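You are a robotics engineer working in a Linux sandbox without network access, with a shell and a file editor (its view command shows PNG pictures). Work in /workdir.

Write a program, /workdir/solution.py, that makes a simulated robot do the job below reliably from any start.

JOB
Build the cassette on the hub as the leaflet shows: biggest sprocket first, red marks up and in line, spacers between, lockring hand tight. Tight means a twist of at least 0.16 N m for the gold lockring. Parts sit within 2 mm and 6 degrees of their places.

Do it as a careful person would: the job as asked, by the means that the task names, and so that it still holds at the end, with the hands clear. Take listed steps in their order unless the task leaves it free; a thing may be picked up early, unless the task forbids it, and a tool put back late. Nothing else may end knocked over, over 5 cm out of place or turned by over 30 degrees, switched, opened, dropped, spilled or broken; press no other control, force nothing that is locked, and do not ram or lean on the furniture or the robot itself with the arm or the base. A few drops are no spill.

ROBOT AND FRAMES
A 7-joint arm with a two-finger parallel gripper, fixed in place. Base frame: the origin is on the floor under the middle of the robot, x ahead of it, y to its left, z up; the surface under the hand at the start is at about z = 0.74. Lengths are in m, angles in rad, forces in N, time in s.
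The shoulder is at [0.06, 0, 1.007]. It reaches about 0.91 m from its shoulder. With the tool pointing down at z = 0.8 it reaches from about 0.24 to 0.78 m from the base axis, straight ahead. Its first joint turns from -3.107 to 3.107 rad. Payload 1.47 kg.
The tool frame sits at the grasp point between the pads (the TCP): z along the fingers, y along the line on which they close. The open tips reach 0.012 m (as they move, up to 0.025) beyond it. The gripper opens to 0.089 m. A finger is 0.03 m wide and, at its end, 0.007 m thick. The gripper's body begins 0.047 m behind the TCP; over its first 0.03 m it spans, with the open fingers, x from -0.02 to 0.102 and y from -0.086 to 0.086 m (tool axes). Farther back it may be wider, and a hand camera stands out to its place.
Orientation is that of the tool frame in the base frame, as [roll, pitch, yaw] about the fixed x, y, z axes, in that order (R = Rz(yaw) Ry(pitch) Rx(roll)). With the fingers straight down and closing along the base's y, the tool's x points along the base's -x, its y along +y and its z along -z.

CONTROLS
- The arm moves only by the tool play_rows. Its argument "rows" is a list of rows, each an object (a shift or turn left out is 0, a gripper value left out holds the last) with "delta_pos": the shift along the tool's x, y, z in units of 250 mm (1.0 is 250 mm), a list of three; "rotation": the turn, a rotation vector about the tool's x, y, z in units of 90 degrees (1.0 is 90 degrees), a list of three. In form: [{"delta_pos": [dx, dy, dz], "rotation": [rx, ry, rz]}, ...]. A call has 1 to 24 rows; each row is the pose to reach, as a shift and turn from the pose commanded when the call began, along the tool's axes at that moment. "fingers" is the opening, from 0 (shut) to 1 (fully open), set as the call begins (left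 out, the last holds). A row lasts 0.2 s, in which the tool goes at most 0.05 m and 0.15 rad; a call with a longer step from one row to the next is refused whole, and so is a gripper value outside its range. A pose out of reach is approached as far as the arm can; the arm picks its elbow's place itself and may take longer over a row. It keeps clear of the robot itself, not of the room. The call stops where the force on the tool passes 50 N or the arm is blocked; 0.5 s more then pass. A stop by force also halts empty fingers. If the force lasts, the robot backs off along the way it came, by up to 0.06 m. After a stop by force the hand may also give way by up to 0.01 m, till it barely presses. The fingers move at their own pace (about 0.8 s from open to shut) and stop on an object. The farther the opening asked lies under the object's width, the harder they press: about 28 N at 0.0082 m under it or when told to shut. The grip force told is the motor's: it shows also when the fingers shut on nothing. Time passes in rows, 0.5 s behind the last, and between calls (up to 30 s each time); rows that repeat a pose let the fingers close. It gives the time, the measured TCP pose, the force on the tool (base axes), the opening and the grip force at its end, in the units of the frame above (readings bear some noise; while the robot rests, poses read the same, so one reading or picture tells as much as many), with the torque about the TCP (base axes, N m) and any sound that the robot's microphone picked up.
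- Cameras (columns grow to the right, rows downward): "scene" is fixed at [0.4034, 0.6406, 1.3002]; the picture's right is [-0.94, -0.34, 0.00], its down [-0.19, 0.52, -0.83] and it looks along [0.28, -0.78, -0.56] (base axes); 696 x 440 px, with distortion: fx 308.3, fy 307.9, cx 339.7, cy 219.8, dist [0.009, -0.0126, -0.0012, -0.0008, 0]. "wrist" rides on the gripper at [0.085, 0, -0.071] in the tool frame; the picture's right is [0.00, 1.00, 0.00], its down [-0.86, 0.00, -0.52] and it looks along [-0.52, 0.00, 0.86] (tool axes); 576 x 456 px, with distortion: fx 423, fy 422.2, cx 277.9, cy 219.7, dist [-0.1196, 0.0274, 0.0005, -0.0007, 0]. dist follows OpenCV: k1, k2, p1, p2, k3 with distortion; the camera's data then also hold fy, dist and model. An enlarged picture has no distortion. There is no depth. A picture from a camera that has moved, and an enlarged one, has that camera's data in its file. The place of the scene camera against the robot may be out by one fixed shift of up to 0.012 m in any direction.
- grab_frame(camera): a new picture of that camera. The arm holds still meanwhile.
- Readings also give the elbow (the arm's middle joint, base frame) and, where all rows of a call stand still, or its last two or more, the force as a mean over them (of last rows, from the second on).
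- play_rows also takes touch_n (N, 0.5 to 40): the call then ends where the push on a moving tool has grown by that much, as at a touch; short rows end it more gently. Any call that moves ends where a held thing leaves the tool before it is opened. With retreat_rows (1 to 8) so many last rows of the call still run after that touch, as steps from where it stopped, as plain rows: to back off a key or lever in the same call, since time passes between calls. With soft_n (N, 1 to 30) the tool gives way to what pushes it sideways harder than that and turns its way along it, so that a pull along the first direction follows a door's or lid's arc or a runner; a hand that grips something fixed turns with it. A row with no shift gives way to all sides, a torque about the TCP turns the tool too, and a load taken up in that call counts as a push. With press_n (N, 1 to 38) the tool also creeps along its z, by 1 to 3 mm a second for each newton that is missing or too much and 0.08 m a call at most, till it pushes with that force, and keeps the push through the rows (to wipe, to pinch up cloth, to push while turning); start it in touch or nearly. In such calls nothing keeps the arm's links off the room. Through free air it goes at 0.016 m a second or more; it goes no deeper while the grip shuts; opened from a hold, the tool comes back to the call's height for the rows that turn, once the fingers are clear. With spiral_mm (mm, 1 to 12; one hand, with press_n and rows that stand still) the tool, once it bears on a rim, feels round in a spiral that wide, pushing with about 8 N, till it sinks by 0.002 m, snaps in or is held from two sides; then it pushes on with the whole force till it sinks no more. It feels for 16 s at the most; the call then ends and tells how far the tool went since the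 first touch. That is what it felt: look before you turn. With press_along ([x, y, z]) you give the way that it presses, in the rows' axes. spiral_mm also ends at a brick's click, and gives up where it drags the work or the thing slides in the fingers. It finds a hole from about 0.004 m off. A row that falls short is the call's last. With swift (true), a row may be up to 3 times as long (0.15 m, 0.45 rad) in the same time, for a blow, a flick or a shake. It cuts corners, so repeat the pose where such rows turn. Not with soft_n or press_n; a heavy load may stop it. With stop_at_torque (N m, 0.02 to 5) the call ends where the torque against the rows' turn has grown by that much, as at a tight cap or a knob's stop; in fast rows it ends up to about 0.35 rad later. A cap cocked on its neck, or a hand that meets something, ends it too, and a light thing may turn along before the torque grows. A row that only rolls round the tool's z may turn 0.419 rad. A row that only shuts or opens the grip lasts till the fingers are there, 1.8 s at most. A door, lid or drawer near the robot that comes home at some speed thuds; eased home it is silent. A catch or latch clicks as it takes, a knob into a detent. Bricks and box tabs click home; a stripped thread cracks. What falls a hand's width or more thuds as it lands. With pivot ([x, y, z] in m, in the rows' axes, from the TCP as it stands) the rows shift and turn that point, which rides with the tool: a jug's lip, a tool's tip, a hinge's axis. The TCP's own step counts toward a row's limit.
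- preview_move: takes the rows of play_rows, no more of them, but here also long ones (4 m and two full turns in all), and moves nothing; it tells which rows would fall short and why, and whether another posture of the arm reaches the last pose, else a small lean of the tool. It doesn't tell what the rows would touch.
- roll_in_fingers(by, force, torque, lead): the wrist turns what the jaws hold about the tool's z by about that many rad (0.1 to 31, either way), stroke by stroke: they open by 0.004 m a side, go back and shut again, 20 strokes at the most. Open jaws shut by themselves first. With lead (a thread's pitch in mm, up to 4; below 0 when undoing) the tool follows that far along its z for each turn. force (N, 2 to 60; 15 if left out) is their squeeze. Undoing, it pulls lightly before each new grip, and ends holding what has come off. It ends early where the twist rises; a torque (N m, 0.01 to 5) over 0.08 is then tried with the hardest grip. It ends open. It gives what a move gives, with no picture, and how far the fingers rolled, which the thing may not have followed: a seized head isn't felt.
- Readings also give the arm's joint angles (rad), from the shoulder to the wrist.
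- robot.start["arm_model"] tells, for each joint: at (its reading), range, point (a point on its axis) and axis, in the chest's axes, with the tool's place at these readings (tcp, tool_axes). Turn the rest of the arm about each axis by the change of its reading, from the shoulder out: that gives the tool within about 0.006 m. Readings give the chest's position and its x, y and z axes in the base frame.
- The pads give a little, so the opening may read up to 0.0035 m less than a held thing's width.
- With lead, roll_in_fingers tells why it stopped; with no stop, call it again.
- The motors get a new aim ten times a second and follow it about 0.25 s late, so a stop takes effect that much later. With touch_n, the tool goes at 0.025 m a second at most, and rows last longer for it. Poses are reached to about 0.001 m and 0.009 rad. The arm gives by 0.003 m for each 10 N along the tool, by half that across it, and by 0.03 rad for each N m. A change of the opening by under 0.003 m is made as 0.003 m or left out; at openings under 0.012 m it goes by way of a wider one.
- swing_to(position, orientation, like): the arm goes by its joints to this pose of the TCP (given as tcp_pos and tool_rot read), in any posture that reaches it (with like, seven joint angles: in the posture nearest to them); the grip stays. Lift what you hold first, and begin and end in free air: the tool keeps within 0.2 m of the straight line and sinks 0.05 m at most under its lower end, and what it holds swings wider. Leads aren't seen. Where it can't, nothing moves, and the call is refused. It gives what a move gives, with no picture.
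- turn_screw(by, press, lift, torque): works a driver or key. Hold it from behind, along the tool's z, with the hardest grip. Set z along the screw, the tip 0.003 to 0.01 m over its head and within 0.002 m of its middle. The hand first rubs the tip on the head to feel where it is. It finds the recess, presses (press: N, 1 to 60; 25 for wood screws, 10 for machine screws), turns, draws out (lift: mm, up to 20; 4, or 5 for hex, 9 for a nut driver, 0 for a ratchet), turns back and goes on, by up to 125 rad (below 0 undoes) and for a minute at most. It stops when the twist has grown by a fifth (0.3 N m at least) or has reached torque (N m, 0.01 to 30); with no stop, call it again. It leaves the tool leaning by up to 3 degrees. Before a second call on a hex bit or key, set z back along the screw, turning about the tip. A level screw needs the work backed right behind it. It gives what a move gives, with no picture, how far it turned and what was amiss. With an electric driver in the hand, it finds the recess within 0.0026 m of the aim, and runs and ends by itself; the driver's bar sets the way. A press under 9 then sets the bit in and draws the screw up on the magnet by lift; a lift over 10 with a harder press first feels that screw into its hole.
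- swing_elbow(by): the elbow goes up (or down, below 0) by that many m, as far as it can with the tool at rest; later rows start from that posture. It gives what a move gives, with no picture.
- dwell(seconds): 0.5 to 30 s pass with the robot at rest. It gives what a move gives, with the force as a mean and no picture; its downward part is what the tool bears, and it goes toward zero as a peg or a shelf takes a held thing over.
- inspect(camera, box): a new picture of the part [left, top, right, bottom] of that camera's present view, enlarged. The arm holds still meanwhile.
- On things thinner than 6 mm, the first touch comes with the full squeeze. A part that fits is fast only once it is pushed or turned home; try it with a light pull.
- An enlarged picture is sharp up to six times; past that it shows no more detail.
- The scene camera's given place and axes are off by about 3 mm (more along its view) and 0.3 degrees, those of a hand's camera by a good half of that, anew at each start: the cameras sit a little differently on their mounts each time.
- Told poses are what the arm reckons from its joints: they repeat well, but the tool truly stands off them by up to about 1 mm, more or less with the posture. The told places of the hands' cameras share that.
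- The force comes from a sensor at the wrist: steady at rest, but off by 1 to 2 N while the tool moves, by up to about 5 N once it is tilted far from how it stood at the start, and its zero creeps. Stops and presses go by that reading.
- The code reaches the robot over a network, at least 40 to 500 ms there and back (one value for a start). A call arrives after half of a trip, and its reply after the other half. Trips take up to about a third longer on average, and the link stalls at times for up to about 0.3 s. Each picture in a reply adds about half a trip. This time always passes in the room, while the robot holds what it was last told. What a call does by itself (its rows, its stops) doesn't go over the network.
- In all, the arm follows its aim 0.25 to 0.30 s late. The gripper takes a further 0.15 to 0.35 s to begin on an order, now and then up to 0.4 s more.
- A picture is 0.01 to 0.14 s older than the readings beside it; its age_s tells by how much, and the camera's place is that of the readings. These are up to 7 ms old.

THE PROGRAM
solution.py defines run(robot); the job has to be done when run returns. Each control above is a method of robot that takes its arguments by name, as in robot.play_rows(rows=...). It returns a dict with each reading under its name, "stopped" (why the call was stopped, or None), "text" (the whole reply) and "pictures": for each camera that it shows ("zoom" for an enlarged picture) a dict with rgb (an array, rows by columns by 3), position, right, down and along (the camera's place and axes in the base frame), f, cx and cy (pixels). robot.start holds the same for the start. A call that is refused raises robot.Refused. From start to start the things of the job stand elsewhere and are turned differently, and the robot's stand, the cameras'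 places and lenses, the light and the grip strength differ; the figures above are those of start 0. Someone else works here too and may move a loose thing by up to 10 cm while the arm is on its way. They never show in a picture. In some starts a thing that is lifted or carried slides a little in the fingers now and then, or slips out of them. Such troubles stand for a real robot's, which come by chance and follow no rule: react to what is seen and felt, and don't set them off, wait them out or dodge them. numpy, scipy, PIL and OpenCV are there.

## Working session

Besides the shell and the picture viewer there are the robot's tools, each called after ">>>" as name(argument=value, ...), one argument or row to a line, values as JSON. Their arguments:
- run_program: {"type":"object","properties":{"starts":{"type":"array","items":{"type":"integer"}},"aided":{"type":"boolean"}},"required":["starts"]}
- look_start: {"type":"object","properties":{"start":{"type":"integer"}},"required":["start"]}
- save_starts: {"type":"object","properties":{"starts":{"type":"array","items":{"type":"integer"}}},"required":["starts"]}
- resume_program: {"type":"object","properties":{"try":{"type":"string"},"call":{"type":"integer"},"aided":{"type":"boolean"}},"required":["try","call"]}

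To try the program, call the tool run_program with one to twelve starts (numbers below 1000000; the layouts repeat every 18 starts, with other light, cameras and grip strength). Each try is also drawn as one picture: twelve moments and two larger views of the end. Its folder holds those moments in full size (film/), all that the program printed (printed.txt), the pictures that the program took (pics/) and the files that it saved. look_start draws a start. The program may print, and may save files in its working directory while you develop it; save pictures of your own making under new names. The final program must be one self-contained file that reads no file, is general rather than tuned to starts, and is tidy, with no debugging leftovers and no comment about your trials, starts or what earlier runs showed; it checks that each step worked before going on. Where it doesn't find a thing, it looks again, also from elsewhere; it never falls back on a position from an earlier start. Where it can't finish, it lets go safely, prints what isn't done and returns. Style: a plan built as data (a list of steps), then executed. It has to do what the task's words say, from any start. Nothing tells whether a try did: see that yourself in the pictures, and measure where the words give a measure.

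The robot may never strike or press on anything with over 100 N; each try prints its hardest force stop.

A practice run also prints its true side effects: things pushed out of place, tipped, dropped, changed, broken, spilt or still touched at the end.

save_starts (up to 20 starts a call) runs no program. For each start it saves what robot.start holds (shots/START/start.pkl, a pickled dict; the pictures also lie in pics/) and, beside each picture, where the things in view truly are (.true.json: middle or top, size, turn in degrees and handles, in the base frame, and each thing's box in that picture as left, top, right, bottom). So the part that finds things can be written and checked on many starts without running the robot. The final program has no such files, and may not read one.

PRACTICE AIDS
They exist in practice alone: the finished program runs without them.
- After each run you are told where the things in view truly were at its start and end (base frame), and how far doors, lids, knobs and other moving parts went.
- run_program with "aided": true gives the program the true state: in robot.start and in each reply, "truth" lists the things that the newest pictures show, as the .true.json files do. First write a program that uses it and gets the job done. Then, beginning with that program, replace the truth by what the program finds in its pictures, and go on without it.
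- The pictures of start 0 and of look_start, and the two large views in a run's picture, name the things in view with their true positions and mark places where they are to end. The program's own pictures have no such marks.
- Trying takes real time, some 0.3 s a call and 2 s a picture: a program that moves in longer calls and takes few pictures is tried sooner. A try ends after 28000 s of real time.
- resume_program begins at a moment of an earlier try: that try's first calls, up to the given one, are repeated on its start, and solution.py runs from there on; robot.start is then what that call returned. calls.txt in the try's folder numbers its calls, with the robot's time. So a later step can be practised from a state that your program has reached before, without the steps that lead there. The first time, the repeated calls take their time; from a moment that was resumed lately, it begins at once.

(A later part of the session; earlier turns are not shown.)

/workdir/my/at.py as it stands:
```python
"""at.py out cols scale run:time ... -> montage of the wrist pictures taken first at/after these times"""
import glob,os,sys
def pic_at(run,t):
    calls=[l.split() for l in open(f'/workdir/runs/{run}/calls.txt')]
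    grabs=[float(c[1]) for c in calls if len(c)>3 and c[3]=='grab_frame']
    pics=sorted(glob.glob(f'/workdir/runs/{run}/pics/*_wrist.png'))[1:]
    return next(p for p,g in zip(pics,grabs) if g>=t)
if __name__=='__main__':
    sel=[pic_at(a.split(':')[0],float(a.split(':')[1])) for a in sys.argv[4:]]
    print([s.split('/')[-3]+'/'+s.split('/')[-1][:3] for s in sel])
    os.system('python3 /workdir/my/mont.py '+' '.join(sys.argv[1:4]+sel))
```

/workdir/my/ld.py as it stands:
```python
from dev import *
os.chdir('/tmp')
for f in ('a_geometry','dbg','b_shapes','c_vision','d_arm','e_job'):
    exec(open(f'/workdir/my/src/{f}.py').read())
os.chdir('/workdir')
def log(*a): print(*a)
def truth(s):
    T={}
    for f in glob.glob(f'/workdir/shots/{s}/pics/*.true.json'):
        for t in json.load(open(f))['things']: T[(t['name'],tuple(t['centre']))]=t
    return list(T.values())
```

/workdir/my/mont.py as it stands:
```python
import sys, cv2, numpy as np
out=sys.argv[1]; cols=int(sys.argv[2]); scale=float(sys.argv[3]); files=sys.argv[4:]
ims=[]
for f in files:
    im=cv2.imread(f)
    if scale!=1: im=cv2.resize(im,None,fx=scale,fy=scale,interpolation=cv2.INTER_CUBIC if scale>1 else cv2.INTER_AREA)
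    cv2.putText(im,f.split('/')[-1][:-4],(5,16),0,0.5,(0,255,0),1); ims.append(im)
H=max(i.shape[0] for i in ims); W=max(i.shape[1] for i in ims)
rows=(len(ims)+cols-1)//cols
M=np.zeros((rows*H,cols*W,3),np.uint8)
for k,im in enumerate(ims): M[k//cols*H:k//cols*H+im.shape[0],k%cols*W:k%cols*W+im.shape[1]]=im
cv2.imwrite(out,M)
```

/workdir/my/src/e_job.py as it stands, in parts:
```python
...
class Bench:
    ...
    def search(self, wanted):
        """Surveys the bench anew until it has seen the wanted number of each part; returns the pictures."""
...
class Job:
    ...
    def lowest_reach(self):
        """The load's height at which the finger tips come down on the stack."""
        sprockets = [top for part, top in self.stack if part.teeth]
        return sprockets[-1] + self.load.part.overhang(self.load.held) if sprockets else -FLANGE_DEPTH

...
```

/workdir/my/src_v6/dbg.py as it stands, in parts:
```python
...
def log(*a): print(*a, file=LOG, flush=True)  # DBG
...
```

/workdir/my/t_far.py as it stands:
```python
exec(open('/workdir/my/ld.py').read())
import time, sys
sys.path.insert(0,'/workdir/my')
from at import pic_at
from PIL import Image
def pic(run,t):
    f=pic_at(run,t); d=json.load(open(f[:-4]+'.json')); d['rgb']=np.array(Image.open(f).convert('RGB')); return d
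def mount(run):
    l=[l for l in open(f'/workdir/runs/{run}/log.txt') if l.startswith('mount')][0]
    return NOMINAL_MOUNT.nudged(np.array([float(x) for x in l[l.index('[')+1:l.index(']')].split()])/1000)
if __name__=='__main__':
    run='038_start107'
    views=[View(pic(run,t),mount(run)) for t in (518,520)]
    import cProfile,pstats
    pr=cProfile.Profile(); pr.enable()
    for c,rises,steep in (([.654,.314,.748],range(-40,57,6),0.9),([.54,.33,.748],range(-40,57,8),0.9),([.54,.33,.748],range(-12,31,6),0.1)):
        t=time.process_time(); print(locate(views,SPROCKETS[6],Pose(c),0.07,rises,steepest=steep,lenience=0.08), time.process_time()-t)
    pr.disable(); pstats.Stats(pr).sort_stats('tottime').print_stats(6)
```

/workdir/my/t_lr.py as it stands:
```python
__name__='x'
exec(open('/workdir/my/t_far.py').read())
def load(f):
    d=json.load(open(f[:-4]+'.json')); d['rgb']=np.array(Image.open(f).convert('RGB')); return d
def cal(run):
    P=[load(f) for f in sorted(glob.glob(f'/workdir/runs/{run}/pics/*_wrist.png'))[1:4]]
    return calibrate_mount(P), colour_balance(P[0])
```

```bash
cd /workdir/runs; cat > ../my/dl2.sh <<'SH'
#!/bin/bash
# compact recovery log
python3 - "$@" <<'PY'
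import re,sys
for run in sys.argv[1:]:
    print('##',run); last=None; out=''
    for l in open(f'/workdir/runs/{run}/log.txt'):
        if l.startswith('INJECTED'): out+='drop@'+re.sub(r'\.\d*','',l.split(None,4)[4]).strip()
        elif l.startswith('  looking at'): out+=' L'; search=True; last=None
        elif l.startswith('   locate'):
            m=re.search(r'\[([^\]]*)\] yaw \S+ tilt \[([^\]]*)\] share (\S+) (\S+)',l)
            last='(%s t%s s%s%s)'%(','.join('%.0f'%float(x) for x in m[1].split()),','.join('%.0f'%float(x) for x in m[2].split()),m[3],'' if m[4]=='True' else ' unmarked')
        elif l.startswith('  grip: cost') and out:
            g=re.search(r'cost (\S+) wrists (\S+) (\S+) lean (\S+) gap (\S+)',l); G=f' c{g[1]} w{g[2]} l{g[4]} gap{g[5]}'; out+=' '+(last or '')
        elif l.startswith('  down') and out: out+=G+' down'+l.split()[1]
        elif l.startswith('  put back'): out+=' PUTBACK'
        elif l.startswith('TROUBLE'): print('  ',out,'!'+l[8:].strip()[-32:]); out=' '
        elif l.startswith('RESULT') or l.startswith('====='):
            if out.strip(): print('  ',out)
            if l[0]=='R': print(l.strip())
            out=''
PY
SH
chmod +x ../my/dl2.sh; ../my/dl2.sh 067_start4020 067_start4021
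```

```text
## 067_start4020
RESULT look over the bench True 26 25
RESULT find the hub True 4 6
   drop@[482 239 912] !injected
     L (535,202,762 t25,-15 s0.77) (535,203,763 t25,-15 s0.94) c1.7 w55 l0 gap10.9 down-0.1
RESULT put on the 21-tooth sprocket True 106 98
   drop@[645 126 913] !injected
     L (638,58,762 t-0,-1 s0.55) (639,56,763 t-15,-9 s0.46) c41.1 w-124 l22 gap-3.6 down5.4 !s met something above the spacer
     L (638,59,765 t-3,35 s0.67) (639,59,764 t-3,35 s0.77) c56.4 w86 l38 gap-6.0 down6.9 !s met something above the spacer
     L (635,60,766 t-3,35 s0.73) (635,60,765 t-3,35 s0.75) c72.2 w-124 l0 gap-5.6 down18.5 !s met something above the spacer
     L (634,59,765 t-4,35 s0.77) (634,59,765 t-4,36 s0.82) c75.8 w-44 l16 gap-8.3 down22.2 !s met something above the spacer
     L (634,59,764 t-4,35 s0.59) (634,59,765 t-4,36 s0.80) c78.2 w86 l49 gap-8.6 down10.2 !s met something above the spacer
     L (631,60,765 t-6,35 s0.70) (632,59,765 t-5,36 s0.81) c83.3 w-134 l10 gap-5.2 down22.1 !s met something above the spacer
     L (631,60,765 t-4,36 s0.76) (632,59,764 t-4,36 s0.82) c93.7 w-134 l10 gap-5.3 down21.9 !s met something above the spacer
RESULT put on spacer 1 False 365 379
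   drop@[356 215 838] !injected
     L (345,215,775 t-33,-3 s0.70) (344,216,774 t-33,-3 s0.90) c9.2 w31 l38 gap21.6 down0.4
RESULT put on the 19-tooth sprocket True 109 97
   drop@[713 188 907] !injected
     L (635,200,742 t16,5 s0.68) (635,200,743 t16,5 s0.64) c29.3 w9 l38 gap4.6 down4.4 !the spacer isn't in the hand
     L (637,199,741 t-1,-0 s0.63) (637,200,743 t-1,-0 s0.83) c27.6 w9 l38 gap5.0 down6.7 !s met something above the spacer
     L (637,201,741 t1,0 s0.76) (637,200,743 t0,-0 s0.79) c39.5 w9 l38 gap4.9 down5.5 !s met something above the spacer
     L (637,201,743 t-0,-0 s0.70) (637,200,743 t-0,-0 s0.82) c48.6 w-21 l38 gap-1.7 down2.9 PUTBACK ! spacer has to be gripped afresh
     (575,157,803 t-0,-0 s0.91) (575,159,773 t0,0 s0.74) c1.4 w146 l0 gap14.8 down0.3
RESULT put on spacer 2 True 201 236
   drop@[426 140 911] !injected
     L (521,176,752 t0,-0 s0.87) (521,177,752 t-0,0 s0.81) c0.6 w-115 l0 gap16.1 down-0.2 !it slipped out of the fingers
     L (520,177,754 t0,-1 s0.83) (521,176,751 t0,-0 s0.88) c9.4 w-93 l10 gap9.2 down-0.3 PUTBACK !procket has to be gripped afresh
     (426,141,808 t0,1 s0.94) (427,142,778 t-0,-0 s0.98) c0.5 w-2 l0 gap28.6 down-0.0
RESULT put on the 17-tooth sprocket True 154 157
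    !the spacer isn't where it was
     (592,66,772 t0,0 s0.00) (631,56,764 t-15,-17 s0.46) c64.4 w-134 l16 gap-6.0 down22.1 !s met something above the spacer
     L (592,64,767 t35,-23 s0.79) (593,64,767 t34,-23 s0.67) c62.2 w-135 l22 gap3.2 down-0.4 PUTBACK ! spacer has to be gripped afresh
     (632,59,801 t0,-1 s0.42) !the spacer isn't where it was
     (628,61,767 t-0,-0 s0.34) (535,108,773 t-0,-0 s0.79) c0.7 w-38 l0 gap15.3 down-0.3drop@[534 108 839] !injected
     L (535,158,750 t-15,12 s0.70) (535,159,751 t-17,13 s0.88) c6.7 w-121 l0 gap10.2 down2.8 !the spacer isn't in the hand
     L (532,160,747 t-14,12 s0.72) (532,160,750 t-15,12 s0.91) c12.0 w-121 l0 gap12.6 down3.4 !the spacer isn't in the hand
     L (532,159,752 t-17,11 s0.79) (532,159,750 t-16,12 s0.90) c25.4 w-121 l0 gap11.9 down3.5 !the spacer isn't in the hand
RESULT put on spacer 3 False 322 372
## 067_start4021
RESULT look over the bench True 21 17
RESULT find the hub True 4 6
   drop@[642 229 911] !injected
     L (698,215,750 t1,0 s0.93) (698,214,751 t1,1 s0.96) c22.9 w-5 l38 gap4.7 down3.3 PUTBACK !procket has to be gripped afresh
     (378,313,807 t-0,-0 s0.89) (379,313,777 t0,-0 s0.99) c3.5 w-15 l16 gap18.9 down0.1
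RESULT put on the 21-tooth sprocket True 133 108
   drop@[712 172 912] !injected
     L (734,169,742 t-0,0 s0.90) (734,168,743 t-1,-0 s0.91) c26.2 w-36 l38 gap2.3 down2.6 !it slipped out of the fingers
     L (735,171,741 t-0,-0 s0.89) (736,170,743 t-1,-0 s0.91) c34.6 w-36 l38 gap2.8 down2.3 PUTBACK ! spacer has to be gripped afresh
     (712,121,802 t0,-0 s0.90) (713,120,773 t0,-0 s0.79) c5.3 w-40 l22 gap7.9 down0.1
RESULT put on spacer 1 True 108 124
   drop@[638 210 911] !injected
     L (696,218,748 t-3,-3 s0.88) (696,217,747 t-5,-6 s0.97) c26.6 w-16 l38 gap3.0 down6.3 !hing above the 19-tooth sprocket
     L (696,218,748 t-3,-3 s0.85) (696,217,747 t-5,-6 s0.98) c37.6 w-16 l38 gap2.8 down6.6 !hing above the 19-tooth sprocket
     L (696,217,748 t-3,-3 s0.92) (696,217,747 t-5,-6 s0.99) c46.5 w-7 l38 gap2.9 down6.6 !hing above the 19-tooth sprocket
     L (696,218,748 t-3,-3 s0.85) (696,217,747 t-5,-6 s0.99) c55.8 w-16 l38 gap3.0 down6.5 !hing above the 19-tooth sprocket
     L (696,218,748 t-3,-4 s0.93) (696,217,747 t-5,-6 s0.99) c65.2 w-7 l38 gap3.0 down6.5 !hing above the 19-tooth sprocket
     L (696,218,747 t-3,-3 s0.89) (696,217,747 t-5,-6 s0.98) c75.4 w-16 l38 gap2.8 down6.8 !hing above the 19-tooth sprocket
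     L (696,218,748 t-3,-3 s0.89) (696,217,747 t-6,-6 s0.98) c83.5 w-121 l10 gap-6.9 down27.6 !hing above the 19-tooth sprocket
RESULT put on the 19-tooth sprocket False 232 215
    !the spacer isn't where it was
     (664,160,771 t0,0 s0.00) (671,70,773 t-0,-0 s0.82) c5.4 w45 l16 gap7.5 down-0.4drop@[707 182 912] !injected
     L (709,201,750 t-1,-1 s0.83) (709,201,749 t-4,-4 s0.75) c17.4 w-3 l38 gap5.0 down0.5
RESULT put on spacer 2 True 118 138
   drop@[567 168 911] !injected
     L (575,146,760 t29,-6 s0.93) (575,146,760 t29,-7 s0.97) c2.7 w27 l0 gap11.7 down0.1
RESULT put on the 17-tooth sprocket True 195 89
   drop@[622 111  911] !injected
     L (630,122,765 t26,31 s0.74) (630,122,766 t26,31 s0.71) c33.3 w-38 l10 gap1.7 down-0.3 PUTBACK ! spacer has to be gripped afresh
     (621,109,802 t0,0 s0.89) (622,109,773 t0,-0 s0.79) c3.8 w-41 l16 gap8.0 down0.4
RESULT put on spacer 3 True 106 102
   drop@[712 196 912] !injected
     L (651,148,769 t-16,-25 s0.79 unmarked) (651,148,769 t-16,-25 s0.93 unmarked) c48.4 w135 l0 gap0.4 down-0.5 PUTBACK !procket has to be gripped afresh
     (456,394,808 t0,-1 s0.90 unmarked) (456,394,777 t-0,-0 s0.96 unmarked) c2.8 w97 l16 gap20.2 down-0.4 !rocket has turned in the fingers
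     PUTBACK !procket has to be gripped afresh
     (456,394,807 t-0,-0 s0.95 unmarked) (457,393,777 t0,-0 s0.97 unmarked) c2.5 w2 l16 gap21.7 down-0.0 ! 16-tooth sprocket lay face down
     L (777,222,855 t32,10 s0.91) (777,222,856 t32,10 s0.97) c35.8 w1 l16 gap76.2 down-0.3 PUTBACK !procket has to be gripped afresh
     (457,395,807 t3,1 s0.91) (457,393,778 t-0,-0 s0.96) c3.0 w127 l16 gap23.2 down-0.2
RESULT put on the 16-tooth sprocket True 402 304
```

```bash
cd /workdir/runs; python3 - <<'PY'
exec(open('/workdir/my/t_lr.py').read())
for run,pt,n in (('067_start4020',[.635,.06,.765],2),('067_start4020',[.533,.159,.75],-2),('067_start4021',[.696,.217,.747],-2)):
    L=[]
    for f in sorted(glob.glob(f'/workdir/runs/{run}/pics/*_wrist.png')):
        d=json.load(open(f[:-4]+'.json'))
        if abs(d['along'][2])>0.995 and np.hypot(d['position'][0]-pt[0],d['position'][1]-pt[1])<0.09: L.append(f.split('/')[-1][:3])
    print(run,L)
PY
```

```text
Traceback (most recent call last):
  File "<stdin>", line 1, in <module>
  File "<string>", line 2, in <module>
  File "<string>", line 1, in <module>
  File "<string>", line 1, in <module>
ModuleNotFoundError: No module named 'dev'
```

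```bash
cd /workdir/my; python3 - <<'PY'
import glob,json,numpy as np
for run,pt,n in (('067_start4020',[.635,.06,.765],2),('067_start4020',[.533,.159,.75],-2),('067_start4021',[.696,.217,.747],-2)):
    L=[]
    for f in sorted(glob.glob(f'/workdir/runs/{run}/pics/*_wrist.png')):
        d=json.load(open(f[:-4]+'.json'))
        if abs(d['along'][2])>0.995 and np.hypot(d['position'][0]-pt[0],d['position'][1]-pt[1])<0.09: L.append(f.split('/')[-1][:3])
    print(run,L)
PY
cat t_far.py | head -20; ls
```

```text
067_start4020 ['094', '113', '115', '134', '136', '152', '154', '169', '171', '186', '188', '204', '206', '290', '379', '498', '500', '580', '610']
067_start4020 ['039', '097', '288', '290', '379', '381', '399', '578', '580', '594', '596', '610', '612']
067_start4021 ['017', '038', '113', '115', '194', '211', '213', '230', '246', '261', '263', '277', '293', '365', '367', '405', '442', '498', '596']
exec(open('/workdir/my/ld.py').read())
import time, sys
sys.path.insert(0,'/workdir/my')
from at import pic_at
from PIL import Image
def pic(run,t):
    f=pic_at(run,t); d=json.load(open(f[:-4]+'.json')); d['rgb']=np.array(Image.open(f).convert('RGB')); return d
def mount(run):
    l=[l for l in open(f'/workdir/runs/{run}/log.txt') if l.startswith('mount')][0]
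    return NOMINAL_MOUNT.nudged(np.array([float(x) for x in l[l.index('[')+1:l.index(']')].split()])/1000)
if __name__=='__main__':
    run='038_start107'
    views=[View(pic(run,t),mount(run)) for t in (518,520)]
    import cProfile,pstats
    pr=cProfile.Profile(); pr.enable()
    for c,rises,steep in (([.654,.314,.748],range(-40,57,6),0.9),([.54,.33,.748],range(-40,57,8),0.9),([.54,.33,.748],range(-12,31,6),0.1)):
        t=time.process_time(); print(locate(views,SPROCKETS[6],Pose(c),0.07,rises,steepest=steep,lenience=0.08), time.process_time()-t)
    pr.disable(); pstats.Stats(pr).sort_stats('tottime').print_stats(6)
arm0.py
at.py
build.sh
bundle.py
camX.npy
core.py
crop.py
dev.py
dl.sh
dl2.sh
e1.py
e10.py
e2.py
e3.py
e4.py
e5.py
e6.py
e7.py
e8.py
e9.py
ed.py
final.sh
final_v4.py
final_v5.py
find.py
g1.py
g10.py
g2.py
g3.py
g4.py
g5.py
g6.py
g7.py
g8.py
g9.py
geo.py
laya.pkl
layb.pkl
ld.py
leaf.png
lg.sh
lib.py
m.png
m2.png
mont.py
ov.py
scene0.png
scene1.png
slides.py
sm.sh
src
src_v1
src_v2
src_v3
src_v4
src_v5
src_v6
t.py
t1.py
t2.py
t3.py
t_blur.py
t_eq.py
t_far.py
t_held.py
t_held2.py
t_hub.py
t_lr.py
t_pol.py
t_ring.py
t_seat.py
t_tilt.py
t_top.py
t_wb.py
wrist0.png
wrist1.png
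```

```bash
cd /workdir/runs; python3 /workdir/my/mont.py /tmp/m1.png 3 1 067_start4020/pics/113_wrist.png 067_start4020/pics/115_wrist.png 067_start4020/pics/580_wrist.png 067_start4021/pics/211_wrist.png 067_start4021/pics/213_wrist.png 067_start4020/pics/288_wrist.png
```

```text
(no output)
```

View /tmp/m1.png

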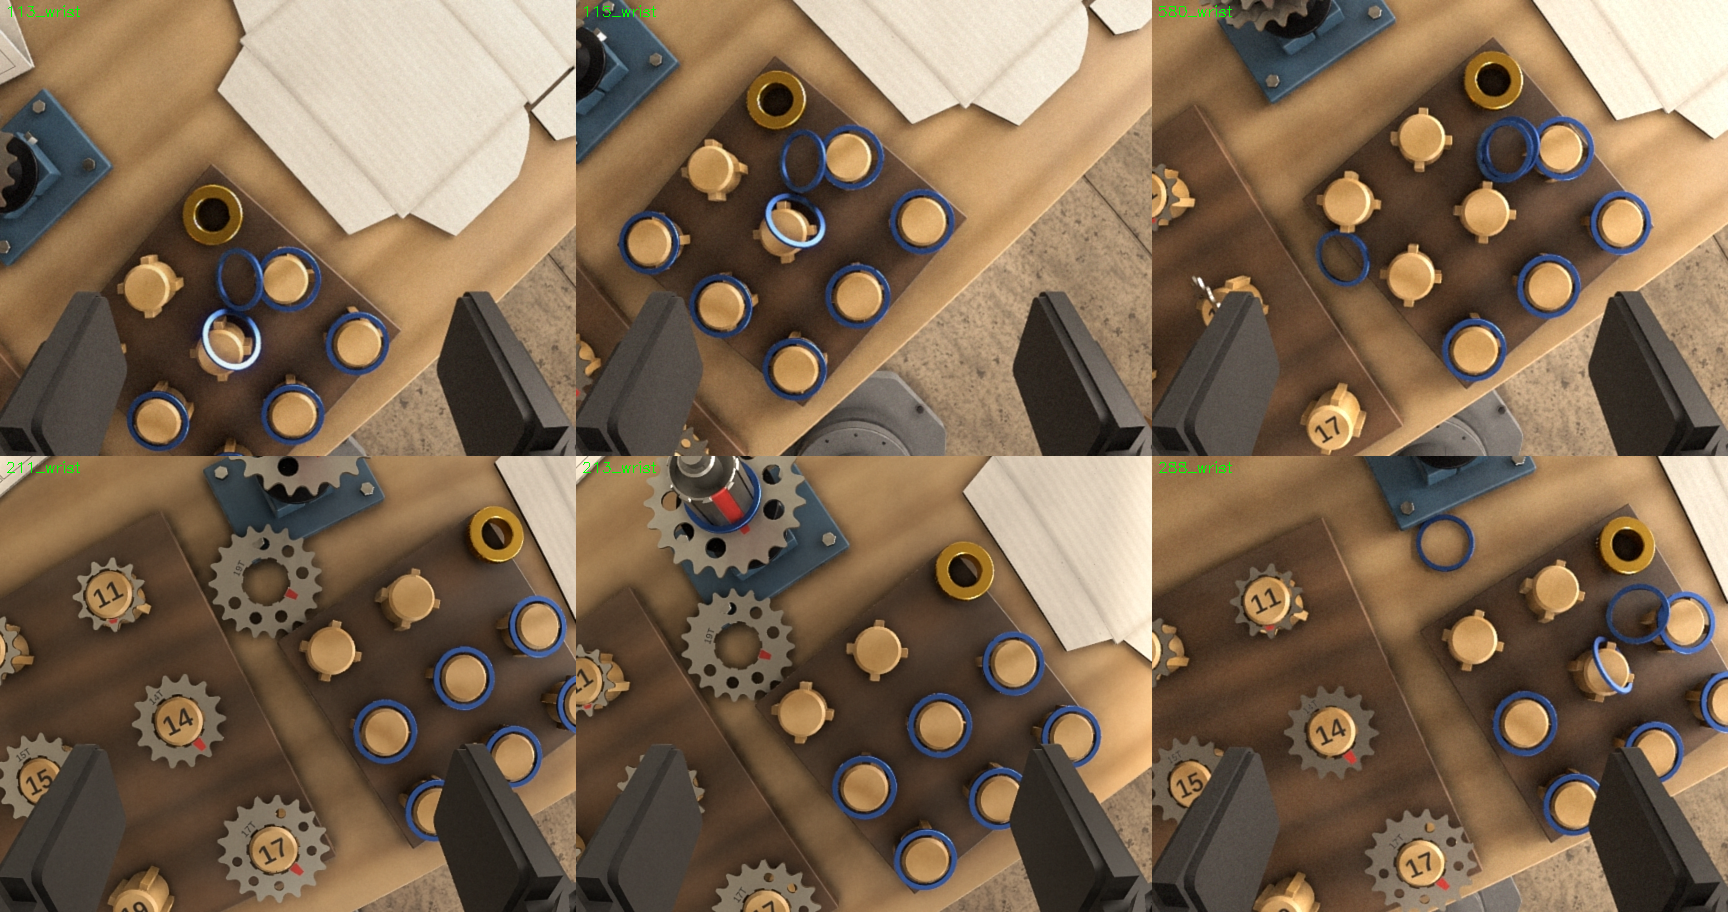

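```bash
cd /workdir/runs; grep -l "^RESULT" */log.txt | tr '\n' ' '; for f in $(grep -l "^RESULT" 0[0-5]*/log.txt); do echo "# $f"; grep "^RESULT" $f | grep -i "true" | cut -c1-230 | head -12; done
```

```text
033_start10/log.txt 034_start10/log.txt 035_start10/log.txt 036_start10/log.txt 039_start10/log.txt 067_start4020/log.txt 067_start4021/log.txt # 033_start10/log.txt
# 034_start10/log.txt
# 035_start10/log.txt
# 036_start10/log.txt
# 039_start10/log.txt
```

```bash
cd /workdir/runs; for f in 033 034 035 036 039; do echo "# $f"; grep "^RESULT" ${f}_start10/log.txt | sed 's/array//g; s/RESULT //; s/-tooth sprocket/T/; s/overhang //g' | cut -c1-170 | head -16; done
```

```text
# 033
slipped at 6.700000000000039
spacer plain tips -0.2 F 0.7 -> 0.2 F 4.8 w 0.0412 0.0304 None
slipped at 4.1999999999999815
spacer deep tips -0.0 F 0.3 -> 0.3 F 8.0 w 0.0412 0.0296 None
slipped at 5.900000000000016
spacer press tips -0.0 F 2.6 -> 0.4 F 5.9 w 0.0412 0.0296 None
slipped at 7.900000000000018
spacer lean10 tips 2.1 F 0.0 -> 2.5 F 3.8 w 0.0404 0.0296 None
spacer lean20 tips 3.5 F 0.8 -> 3.6 F 4.0 w 0.0404 0.0404 ('1.9', ([0.11, 0.16]))
slipped at 3.0999999999999917
spacer plain tips -0.0 F 0.6 -> 0.3 F 4.0 w 0.0412 0.03 None
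slipped at 7.000000000000006
spacer deep tips -0.2 F 0.8 -> 0.6 F 7.6 w 0.0412 0.03 None
slipped at 11.00000000000001
spacer press tips -0.3 F 0.2 -> 0.0 F 5.9 w 0.0412 0.0312 None
spacer lean10 tips 2.1 F 0.2 -> 4.2 F 8.9 w 0.0304 0.03 None
# 034
spacer (0, 0, 0) tips 0.1 -> 0.0 F 2.7 w 0.0424 0.0424 g 0.0 0.0 [None, None]
spacer (0, -0.7, 0) tips 0.4 -> 0.3 F 2.9 w 0.0412 0.0412 g 0.1 0.1 [None, None]
# 035
slipped at 766.8000000000001
spacer (0, -40, 1) tips 0.2 -> 2.5 F 0.9 w 0.002 0.002 g 0.1 0.1 [None, None]
spacer (0, -1.2, 0) tips 0.1 -> 0.1 F 2.8 w 0.0412 0.0412 g 1.5 1.5 [('2.5', ([-0.  , -0.28])), ('2.4', ([-0.03, -0.28]))]
spacer (0, -2, 0) tips -0.1 -> 0.2 F 3.8 w 0.0412 0.0392 g 27.0 0.1 [None, None]
spacer (0, -4, 0) tips 0.2 -> 0.2 F 3.8 w 0.0408 0.0408 g 18.1 18.3 [('1.8', ([0.06, 0.01])), ('1.8', ([0.09, 0.04]))]
spacer (0.35, -2, 0) tips 3.9 -> 3.8 F 2.0 w 0.0408 0.0408 g 1.6 1.5 [('2.1', ([ 0.02, -0.03])), ('2.0', ([-0.1 ,  0.03]))]
slipped at 767.0
spacer (0, -40, 1) tips 0.3 -> 2.7 F 0.0 w 0.0016 0.0016 g 0.1 0.0 [None, None]
slipped at 767.8000000000001
spacer (0.17, -2, 0) tips 2.3 -> 4.0 F 1.4 w 0.0404 0.0404 g 0.1 0.2 [None, None]
slipped at 767.5
spacer (0, -33, 1) tips 0.5 -> 2.9 F 0.6 w 0.0092 0.0092 g 0.1 0.1 [None, None]
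slipped at 759.5
16T (0, -1.5, 0) tips -0.0 -> -0.2 F -0.3 w 0.0668 0.0668 g 2.5 2.2 [('1.6', ([-0.03, -0.25])), ('1.6', ([ 0.19, -0.17]))]
16T (0, -12, 0) tips -0.3 -> 0.0 F 4.6 w 0.0668 0.0668 g 27.4 27.4 [('1.4', ([ 0.01, -0.42])), ('1.4', ([ 0.02, -0.5 ]))]
16T (0, -3, 0) tips 0.8 -> 0.0 F 5.5 w 0.0668 0.0668 g 17.4 18.0 [('1.4', ([ 0.11, -0.44])), ('1.5', ([ 0.08, -0.77]))]
# 036
spacer (0, -3, 0) tips -0.0 -> 0.2 F 3.8 w 0.0412 0.0412 g 18.1 18.3 [('2.2', ([ 0.04, -0.2 ])), ('2.2', ([ 0.09, -0.21]))]
spacer (0, -4, 0) tips -0.0 -> 0.2 F 3.3 w 0.0412 0.0412 g 18.2 18.4 [('2.0', ([ 0.06, -0.08])), ('2.1', ([ 0.06, -0.16]))]
spacer (0, -3, 0) tips -0.0 -> 0.0 F 4.1 w 0.0412 0.0412 g 18.0 17.6 [('2.1', ([ 0.07, -0.24])), ('2.0', ([ 0.01, -0.16]))]
spacer (0, -4, 0) tips 0.2 -> 0.1 F 4.1 w 0.0412 0.0412 g 18.0 17.5 [('2.2', ([ 0.  , -0.29])), ('2.2', ([ 0.05, -0.24]))]
spacer (0.35, -3.5, 0) tips 3.8 -> 3.7 F 4.4 w 0.0404 0.0404 g 17.4 17.2 [('1.9', ([0.19, 0.09])), ('1.9', ([0.19, 0.29]))]
spacer (0, -3, 0) tips 0.4 -> 0.1 F 4.2 w 0.0412 0.0412 g 18.0 18.2 [('2.3', ([ 0. , -0.3])), ('2.2', ([ 0.  , -0.22]))]
spacer (0.17, -3.5, 0) tips 2.4 -> 2.3 F 4.0 w 0.0408 0.0408 g 16.9 17.8 [('2.0', ([ 0.07, -0.12])), ('2.3', ([ 0.06, -0.34]))]
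spacer (0, -4, 0) tips 0.1 -> 0.3 F 3.9 w 0.0412 0.0412 g 19.2 17.5 [('2.1', ([-0.01, -0.22])), ('2.1', ([-0.03, -0.23]))]
spacer (0.35, -3.5, 0) tips 4.1 -> 4.0 F 3.9 w 0.0408 0.0408 g 17.6 17.3 [('1.8', ([0.27, 0.19])), ('1.9', ([0.3 , 0.18]))]
spacer (0, -3, 0) tips -0.0 -> 0.3 F 3.9 w 0.0412 0.0412 g 18.3 18.1 [('2.2', ([ 0.04, -0.19])), ('2.2', ([ 0.03, -0.17]))]
16T (0, -3.5, 0) tips 0.9 -> 0.1 F 3.7 w 0.0668 0.0668 g 18.0 18.3 [('1.3', ([ 0.04, -0.33])), ('1.4', ([ 0.05, -0.26]))]
16T (0.35, -3.5, 0) tips 3.7 -> 3.8 F 4.4 w 0.0668 0.0668 g 17.8 18.6 [('1.3', ([ 0.11, -0.1 ])), ('1.4', ([0.15, 0.07]))]
16T (0, -3.5, 0) tips 0.2 -> -0.1 F 3.4 w 0.0668 0.0668 g 17.0 16.9 [('1.5', ([ 0.14, -0.35])), ('1.5', ([ 0.09, -0.46]))]
16T (0.35, -3.5, 0) tips 4.1 -> 3.8 F 4.7 w 0.0668 0.0668 g 17.6 17.2 [('1.4', ([ 0.06, -0.1 ])), ('1.4', ([ 0.09, -0.07]))]
# 039
spacer (0.47, -4, 13) tips 3.8 -> 4.1 F 2.7 w 0.0408 0.0408 g 17.5 17.3 [('1.5', ([0.27, 0.72])), ('1.5', ([0.36, 0.79]))]
spacer (0.66, -4, 13) tips 4.3 -> 4.1 F 2.3 w 0.0408 0.0408 g 17.2 18.1 [('1.6', ([0.64, 0.46])), ('1.6', ([0.68, 0.44]))]
spacer (0.85, -4, 13) tips 3.3 -> 3.1 F 2.5 w 0.0412 0.0412 g 16.9 17.1 [('2.4', ([-0.23,  0.15])), ('2.3', ([-0.2 ,  0.03]))]
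spacer (0.47, -4, 14.2) tips 4.1 -> 4.3 F 3.6 w 0.0404 0.0404 g 17.3 17.4 [('1.5', ([0.39, 0.92])), ('1.4', ([0.58, 0.99]))]
spacer (0.66, -4, 14.2) tips 4.3 -> 4.1 F 2.9 w 0.0408 0.0408 g 17.1 17.3 [('1.3', ([0.56, 0.3 ])), ('1.5', ([0.61, 0.37]))]
spacer (0.85, -4, 14.5) tips 3.6 -> 3.1 F 2.5 w 0.0412 0.0408 g 17.9 17.9 [('2.2', ([0.04, 0.26])), ('2.4', ([-0.  ,  0.36]))]
spacer (0.47, -4, 11.8) tips 4.3 -> 4.1 F 2.5 w 0.0412 0.0412 g 17.5 18.1 [('1.5', ([0.7 , 0.92])), ('1.5', ([0.59, 0.9 ]))]
spacer (0.66, -4, 11.5) tips 4.3 -> 4.1 F 2.9 w 0.0412 0.0412 g 17.6 18.1 [('1.6', ([0.52, 0.34])), ('1.6', ([0.51, 0.36]))]
spacer (0.85, -4, 16) tips 3.4 -> 2.9 F 5.1 w 0.0404 0.0404 g 18.0 18.2 [('2.7', ([-0.11,  0.19])), ('2.5', ([0.02, 0.2 ]))]
16T (0.47, -4, 13) tips 4.7 -> 4.6 F 5.4 w 0.0668 0.0668 g 17.7 17.7 [('1.5', ([ 0.1 , -0.36])), ('1.4', ([ 0.07, -0.31]))]
16T (0.66, -4, 13) tips 5.4 -> 5.0 F 5.4 w 0.0668 0.0668 g 16.8 16.8 [('1.2', ([-0.01, -0.35])), ('1.2', ([ 0.15, -0.03]))]
16T (0.85, -4, 13) tips 5.4 -> 4.2 F 3.0 w 0.0668 0.0668 g 17.5 18.4 [('1.3', ([ 0.04, -0.53])), ('1.2', ([ 0.02, -0.58]))]
16T (0.66, -4, 14.2) tips 5.6 -> 5.0 F 5.6 w 0.0668 0.0668 g 17.9 18.3 [('1.3', ([ 0.07, -0.38])), ('1.3', ([ 0.11, -0.25]))]
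16T (0.85, -4, 14.5) tips 5.3 -> 4.4 F 5.7 w 0.0668 0.0668 g 18.2 17.6 [('1.5', ([ 0.25, -0.49])), ('1.4', ([ 0.03, -0.36]))]
```

```bash
cd /workdir/my; grep -n "above t\|^mount\|INJECT\|^=====" ../runs/067_start4020/log.txt | cut -c1-75 | head -42; grep -n "above t\|^mount\|INJECT\|^=====" ../runs/067_start4021/log.txt | cut -c1-75 | head -22; grep -n "inspect" ../runs/067_start4020/calls.txt | head -40 | cut -d: -f2 | awk '{printf "%s@%s ",$1,$2}'; echo;  sed -n 135,175p ../runs/067_start4021/calls.txt | awk '{printf "%s@%s%s ",$1,$2,substr($4,1,1)}'
```

```text
1:===== look over the bench
21:mount [-1.26 -0.82  2.5   3.62 -0.08  1.08]
23:===== find the hub
28:===== put on the 21-tooth sprocket
32:  above t 37.8 p [280.  300.6 813.4] err [ 0.    0.12 -0.21  0.06  1.59 
42:INJECTED drop 9 20 [482.4 239.1 912.3]
56:  above t 92.5 p [534.7 202.  813.6] err [ 0.15 -0.2   0.41 -1.42 -1.47 
89:===== put on spacer 1
93:  above t 139.4 p [630.1 117.2 822.8] err [ 0.    0.19  0.   -0.01  2.56
103:INJECTED drop 4 13 [645.9 126.5 913.2]
120:  above t 203.4 p [637.3  59.  826.1] err [-0.24  0.31  0.38  1.8   1.0
127:TROUBLE the fingers met something above the spacer
141:  above t 264.3 p [637.2  65.6 823.5] err [ 0.01  0.3  -0.57 -3.77 -0.3
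147:TROUBLE the fingers met something above the spacer
158:  above t 314.2 p [634.8  59.8 816. ] err [ 0.09 -0.04 -0.29 -1.27 -1.6
164:TROUBLE the fingers met something above the spacer
175:  above t 362.8 p [635.1  60.4 815.9] err [-0.33 -0.17  0.11  0.32 -0.7
181:TROUBLE the fingers met something above the spacer
192:  above t 409.7 p [632.6  65.1 824.5] err [-0.14  0.39  0.12 -3.23 -3.4
198:TROUBLE the fingers met something above the spacer
209:  above t 456.4 p [630.1  59.6 813.9] err [-0.29 -0.56 -0.28  1.59 -0.3
215:TROUBLE the fingers met something above the spacer
226:  above t 503.6 p [630.5  60.2 813.2] err [ 0.09  0.05 -0.55  2.09  0.4
232:TROUBLE the fingers met something above the spacer
237:===== put on the 19-tooth sprocket
241:  above t 522.8 p [357.7 215.3 816.3] err [ 0.09 -0.18 -0.22 -2.43  3.3
251:INJECTED drop 1 17 [356.9 215.4 838.2]
261:  above t 585.1 p [346.8 214.8 821.5] err [ 0.13 -0.03 -0.03  0.9   3.3
288:===== put on spacer 2
292:  above t 621.4 p [580.6 156.7 823.4] err [-0.01  0.22 -0.23 -2.03  1.6
302:INJECTED drop 10 12 [713.3 188.5 907.2]
319:  above t 666.5 p [630.7 199.5 825.6] err [ 0.52  0.02  0.03  0.07  2.2
337:  above t 698.7 p [632.9 198.4 826.5] err [ 0.03 -0.05  0.09 -4.56  0.4
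343:TROUBLE the fingers met something above the spacer
355:  above t 735.1 p [632.8 198.6 826.7] err [ 0.02  0.16  0.38  3.71  2.3
361:TROUBLE the fingers met something above the spacer
373:  above t 772.2 p [633.1 198.7 826.5] err [-0.19  0.22 -0.01 -0.2  -2.1
399:  above t 815.7 p [574.8 158.5 823.7] err [-0.46  0.03  0.07 -0.25 -0.3
428:===== put on the 17-tooth sprocket
432:  above t 855.8 p [426.9 140.8 819. ] err [-0.16 -0.41  0.08  2.29 -2.7
442:INJECTED drop 3 15 [426.9 140.9 911.9]
454:  above t 891.4 p [521.3 176.3 818.6] err [ 0.14 -0.09 -0.29  0.27  2.5
1:===== look over the bench
20:mount [-1.35 -0.46  1.23  1.24  0.12  0.9 ]
22:===== find the hub
27:===== put on the 21-tooth sprocket
31:  above t 28.7 p [380.8 312.4 815.7] err [-0.02 -0.32  0.19 -0.54  0.31 
41:INJECTED drop 11 18 [642.7 229.5 911.7]
51:  above t 57.8 p [697.5 214.5 818.6] err [ 0.37  0.31 -0.01  1.21  3.4  
81:  above t 100.9 p [382.3 319.6 816.1] err [ 0.24  0.13 -0.17 -1.86 -0.68
112:===== put on spacer 1
116:  above t 135.9 p [715.1 121.3 826.1] err [ 0.23  0.11  0.11  0.64 -2.4
126:INJECTED drop 7 14 [712.5 172.8 912.3]
137:  above t 166.0 p [731.1 165.4 826.5] err [ 0.26 -0.28  0.07  5.23 -2.7
156:  above t 198.9 p [732.  166.9 826.6] err [-0.48 -0.2   0.14  3.7  -1.4
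182:  above t 231.5 p [714.  121.8 824.8] err [ 0.    0.25 -0.31  1.6  -0.8
211:===== put on the 19-tooth sprocket
215:  above t 260.5 p [458.3 229.7 817.8] err [ 0.27 -0.32 -0.51  0.52  1.2
225:INJECTED drop 8 15 [638.7 210.2 911.7]
236:  above t 290.4 p [693.8 215.9 820.4] err [ 0.42 -0.04  0.39 -0.25  2.5
242:TROUBLE the fingers met something above the 19-tooth sprocket
253:  above t 318.7 p [698.6 219.  819.8] err [-0.18 -0.08 -0.34  1.6   3.2
259:TROUBLE the fingers met something above the 19-tooth sprocket
270:  above t 347.6 p [699.1 218.7 820.3] err [ 0.4  -0.24  0.07 -0.36 -2.1
17@31.7 20@38.0 46@105.2 47@105.6 49@108.8 63@139.7 80@203.7 98@264.6 114@314.5 129@363.0 144@410.0 160@456.7 176@503.9 185@523.0 208@598.1 209@598.5 211@601.6 220@621.6 229@638.5 239@666.8 253@698.9 268@735.4 283@772.4 290@788.2 304@816.0 311@834.0 312@834.4 314@837.6 320@849.9 323@856.0 366@953.1 379@974.8 385@988.0 386@988.5 388@991.5 399@1012.4 439@1090.3 454@1137.2 460@1149.7 475@1175.2 
135@236.8p 136@238.9p 137@241.9p 138@242.0i 139@242.2i 140@244.9p 141@245.0i 142@247.2p 143@251.0p 144@251.8p 145@253.0p 146@255.0p 147@255.1i 148@256.9p 149@260.5p 150@260.6i 151@262.9p 152@264.6p 153@266.0p 154@268.0p 155@270.2p 156@271.8p 157@273.2p 158@275.2p 159@276.6p 160@278.4s 161@278.5g 162@280.3s 163@280.4g 164@282.9p 165@285.5p 166@290.4p 167@290.4g 168@292.9p 169@296.3p 170@297.1p 171@297.9p 172@302.1p 173@304.5p 174@305.4p 175@307.3s 
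```

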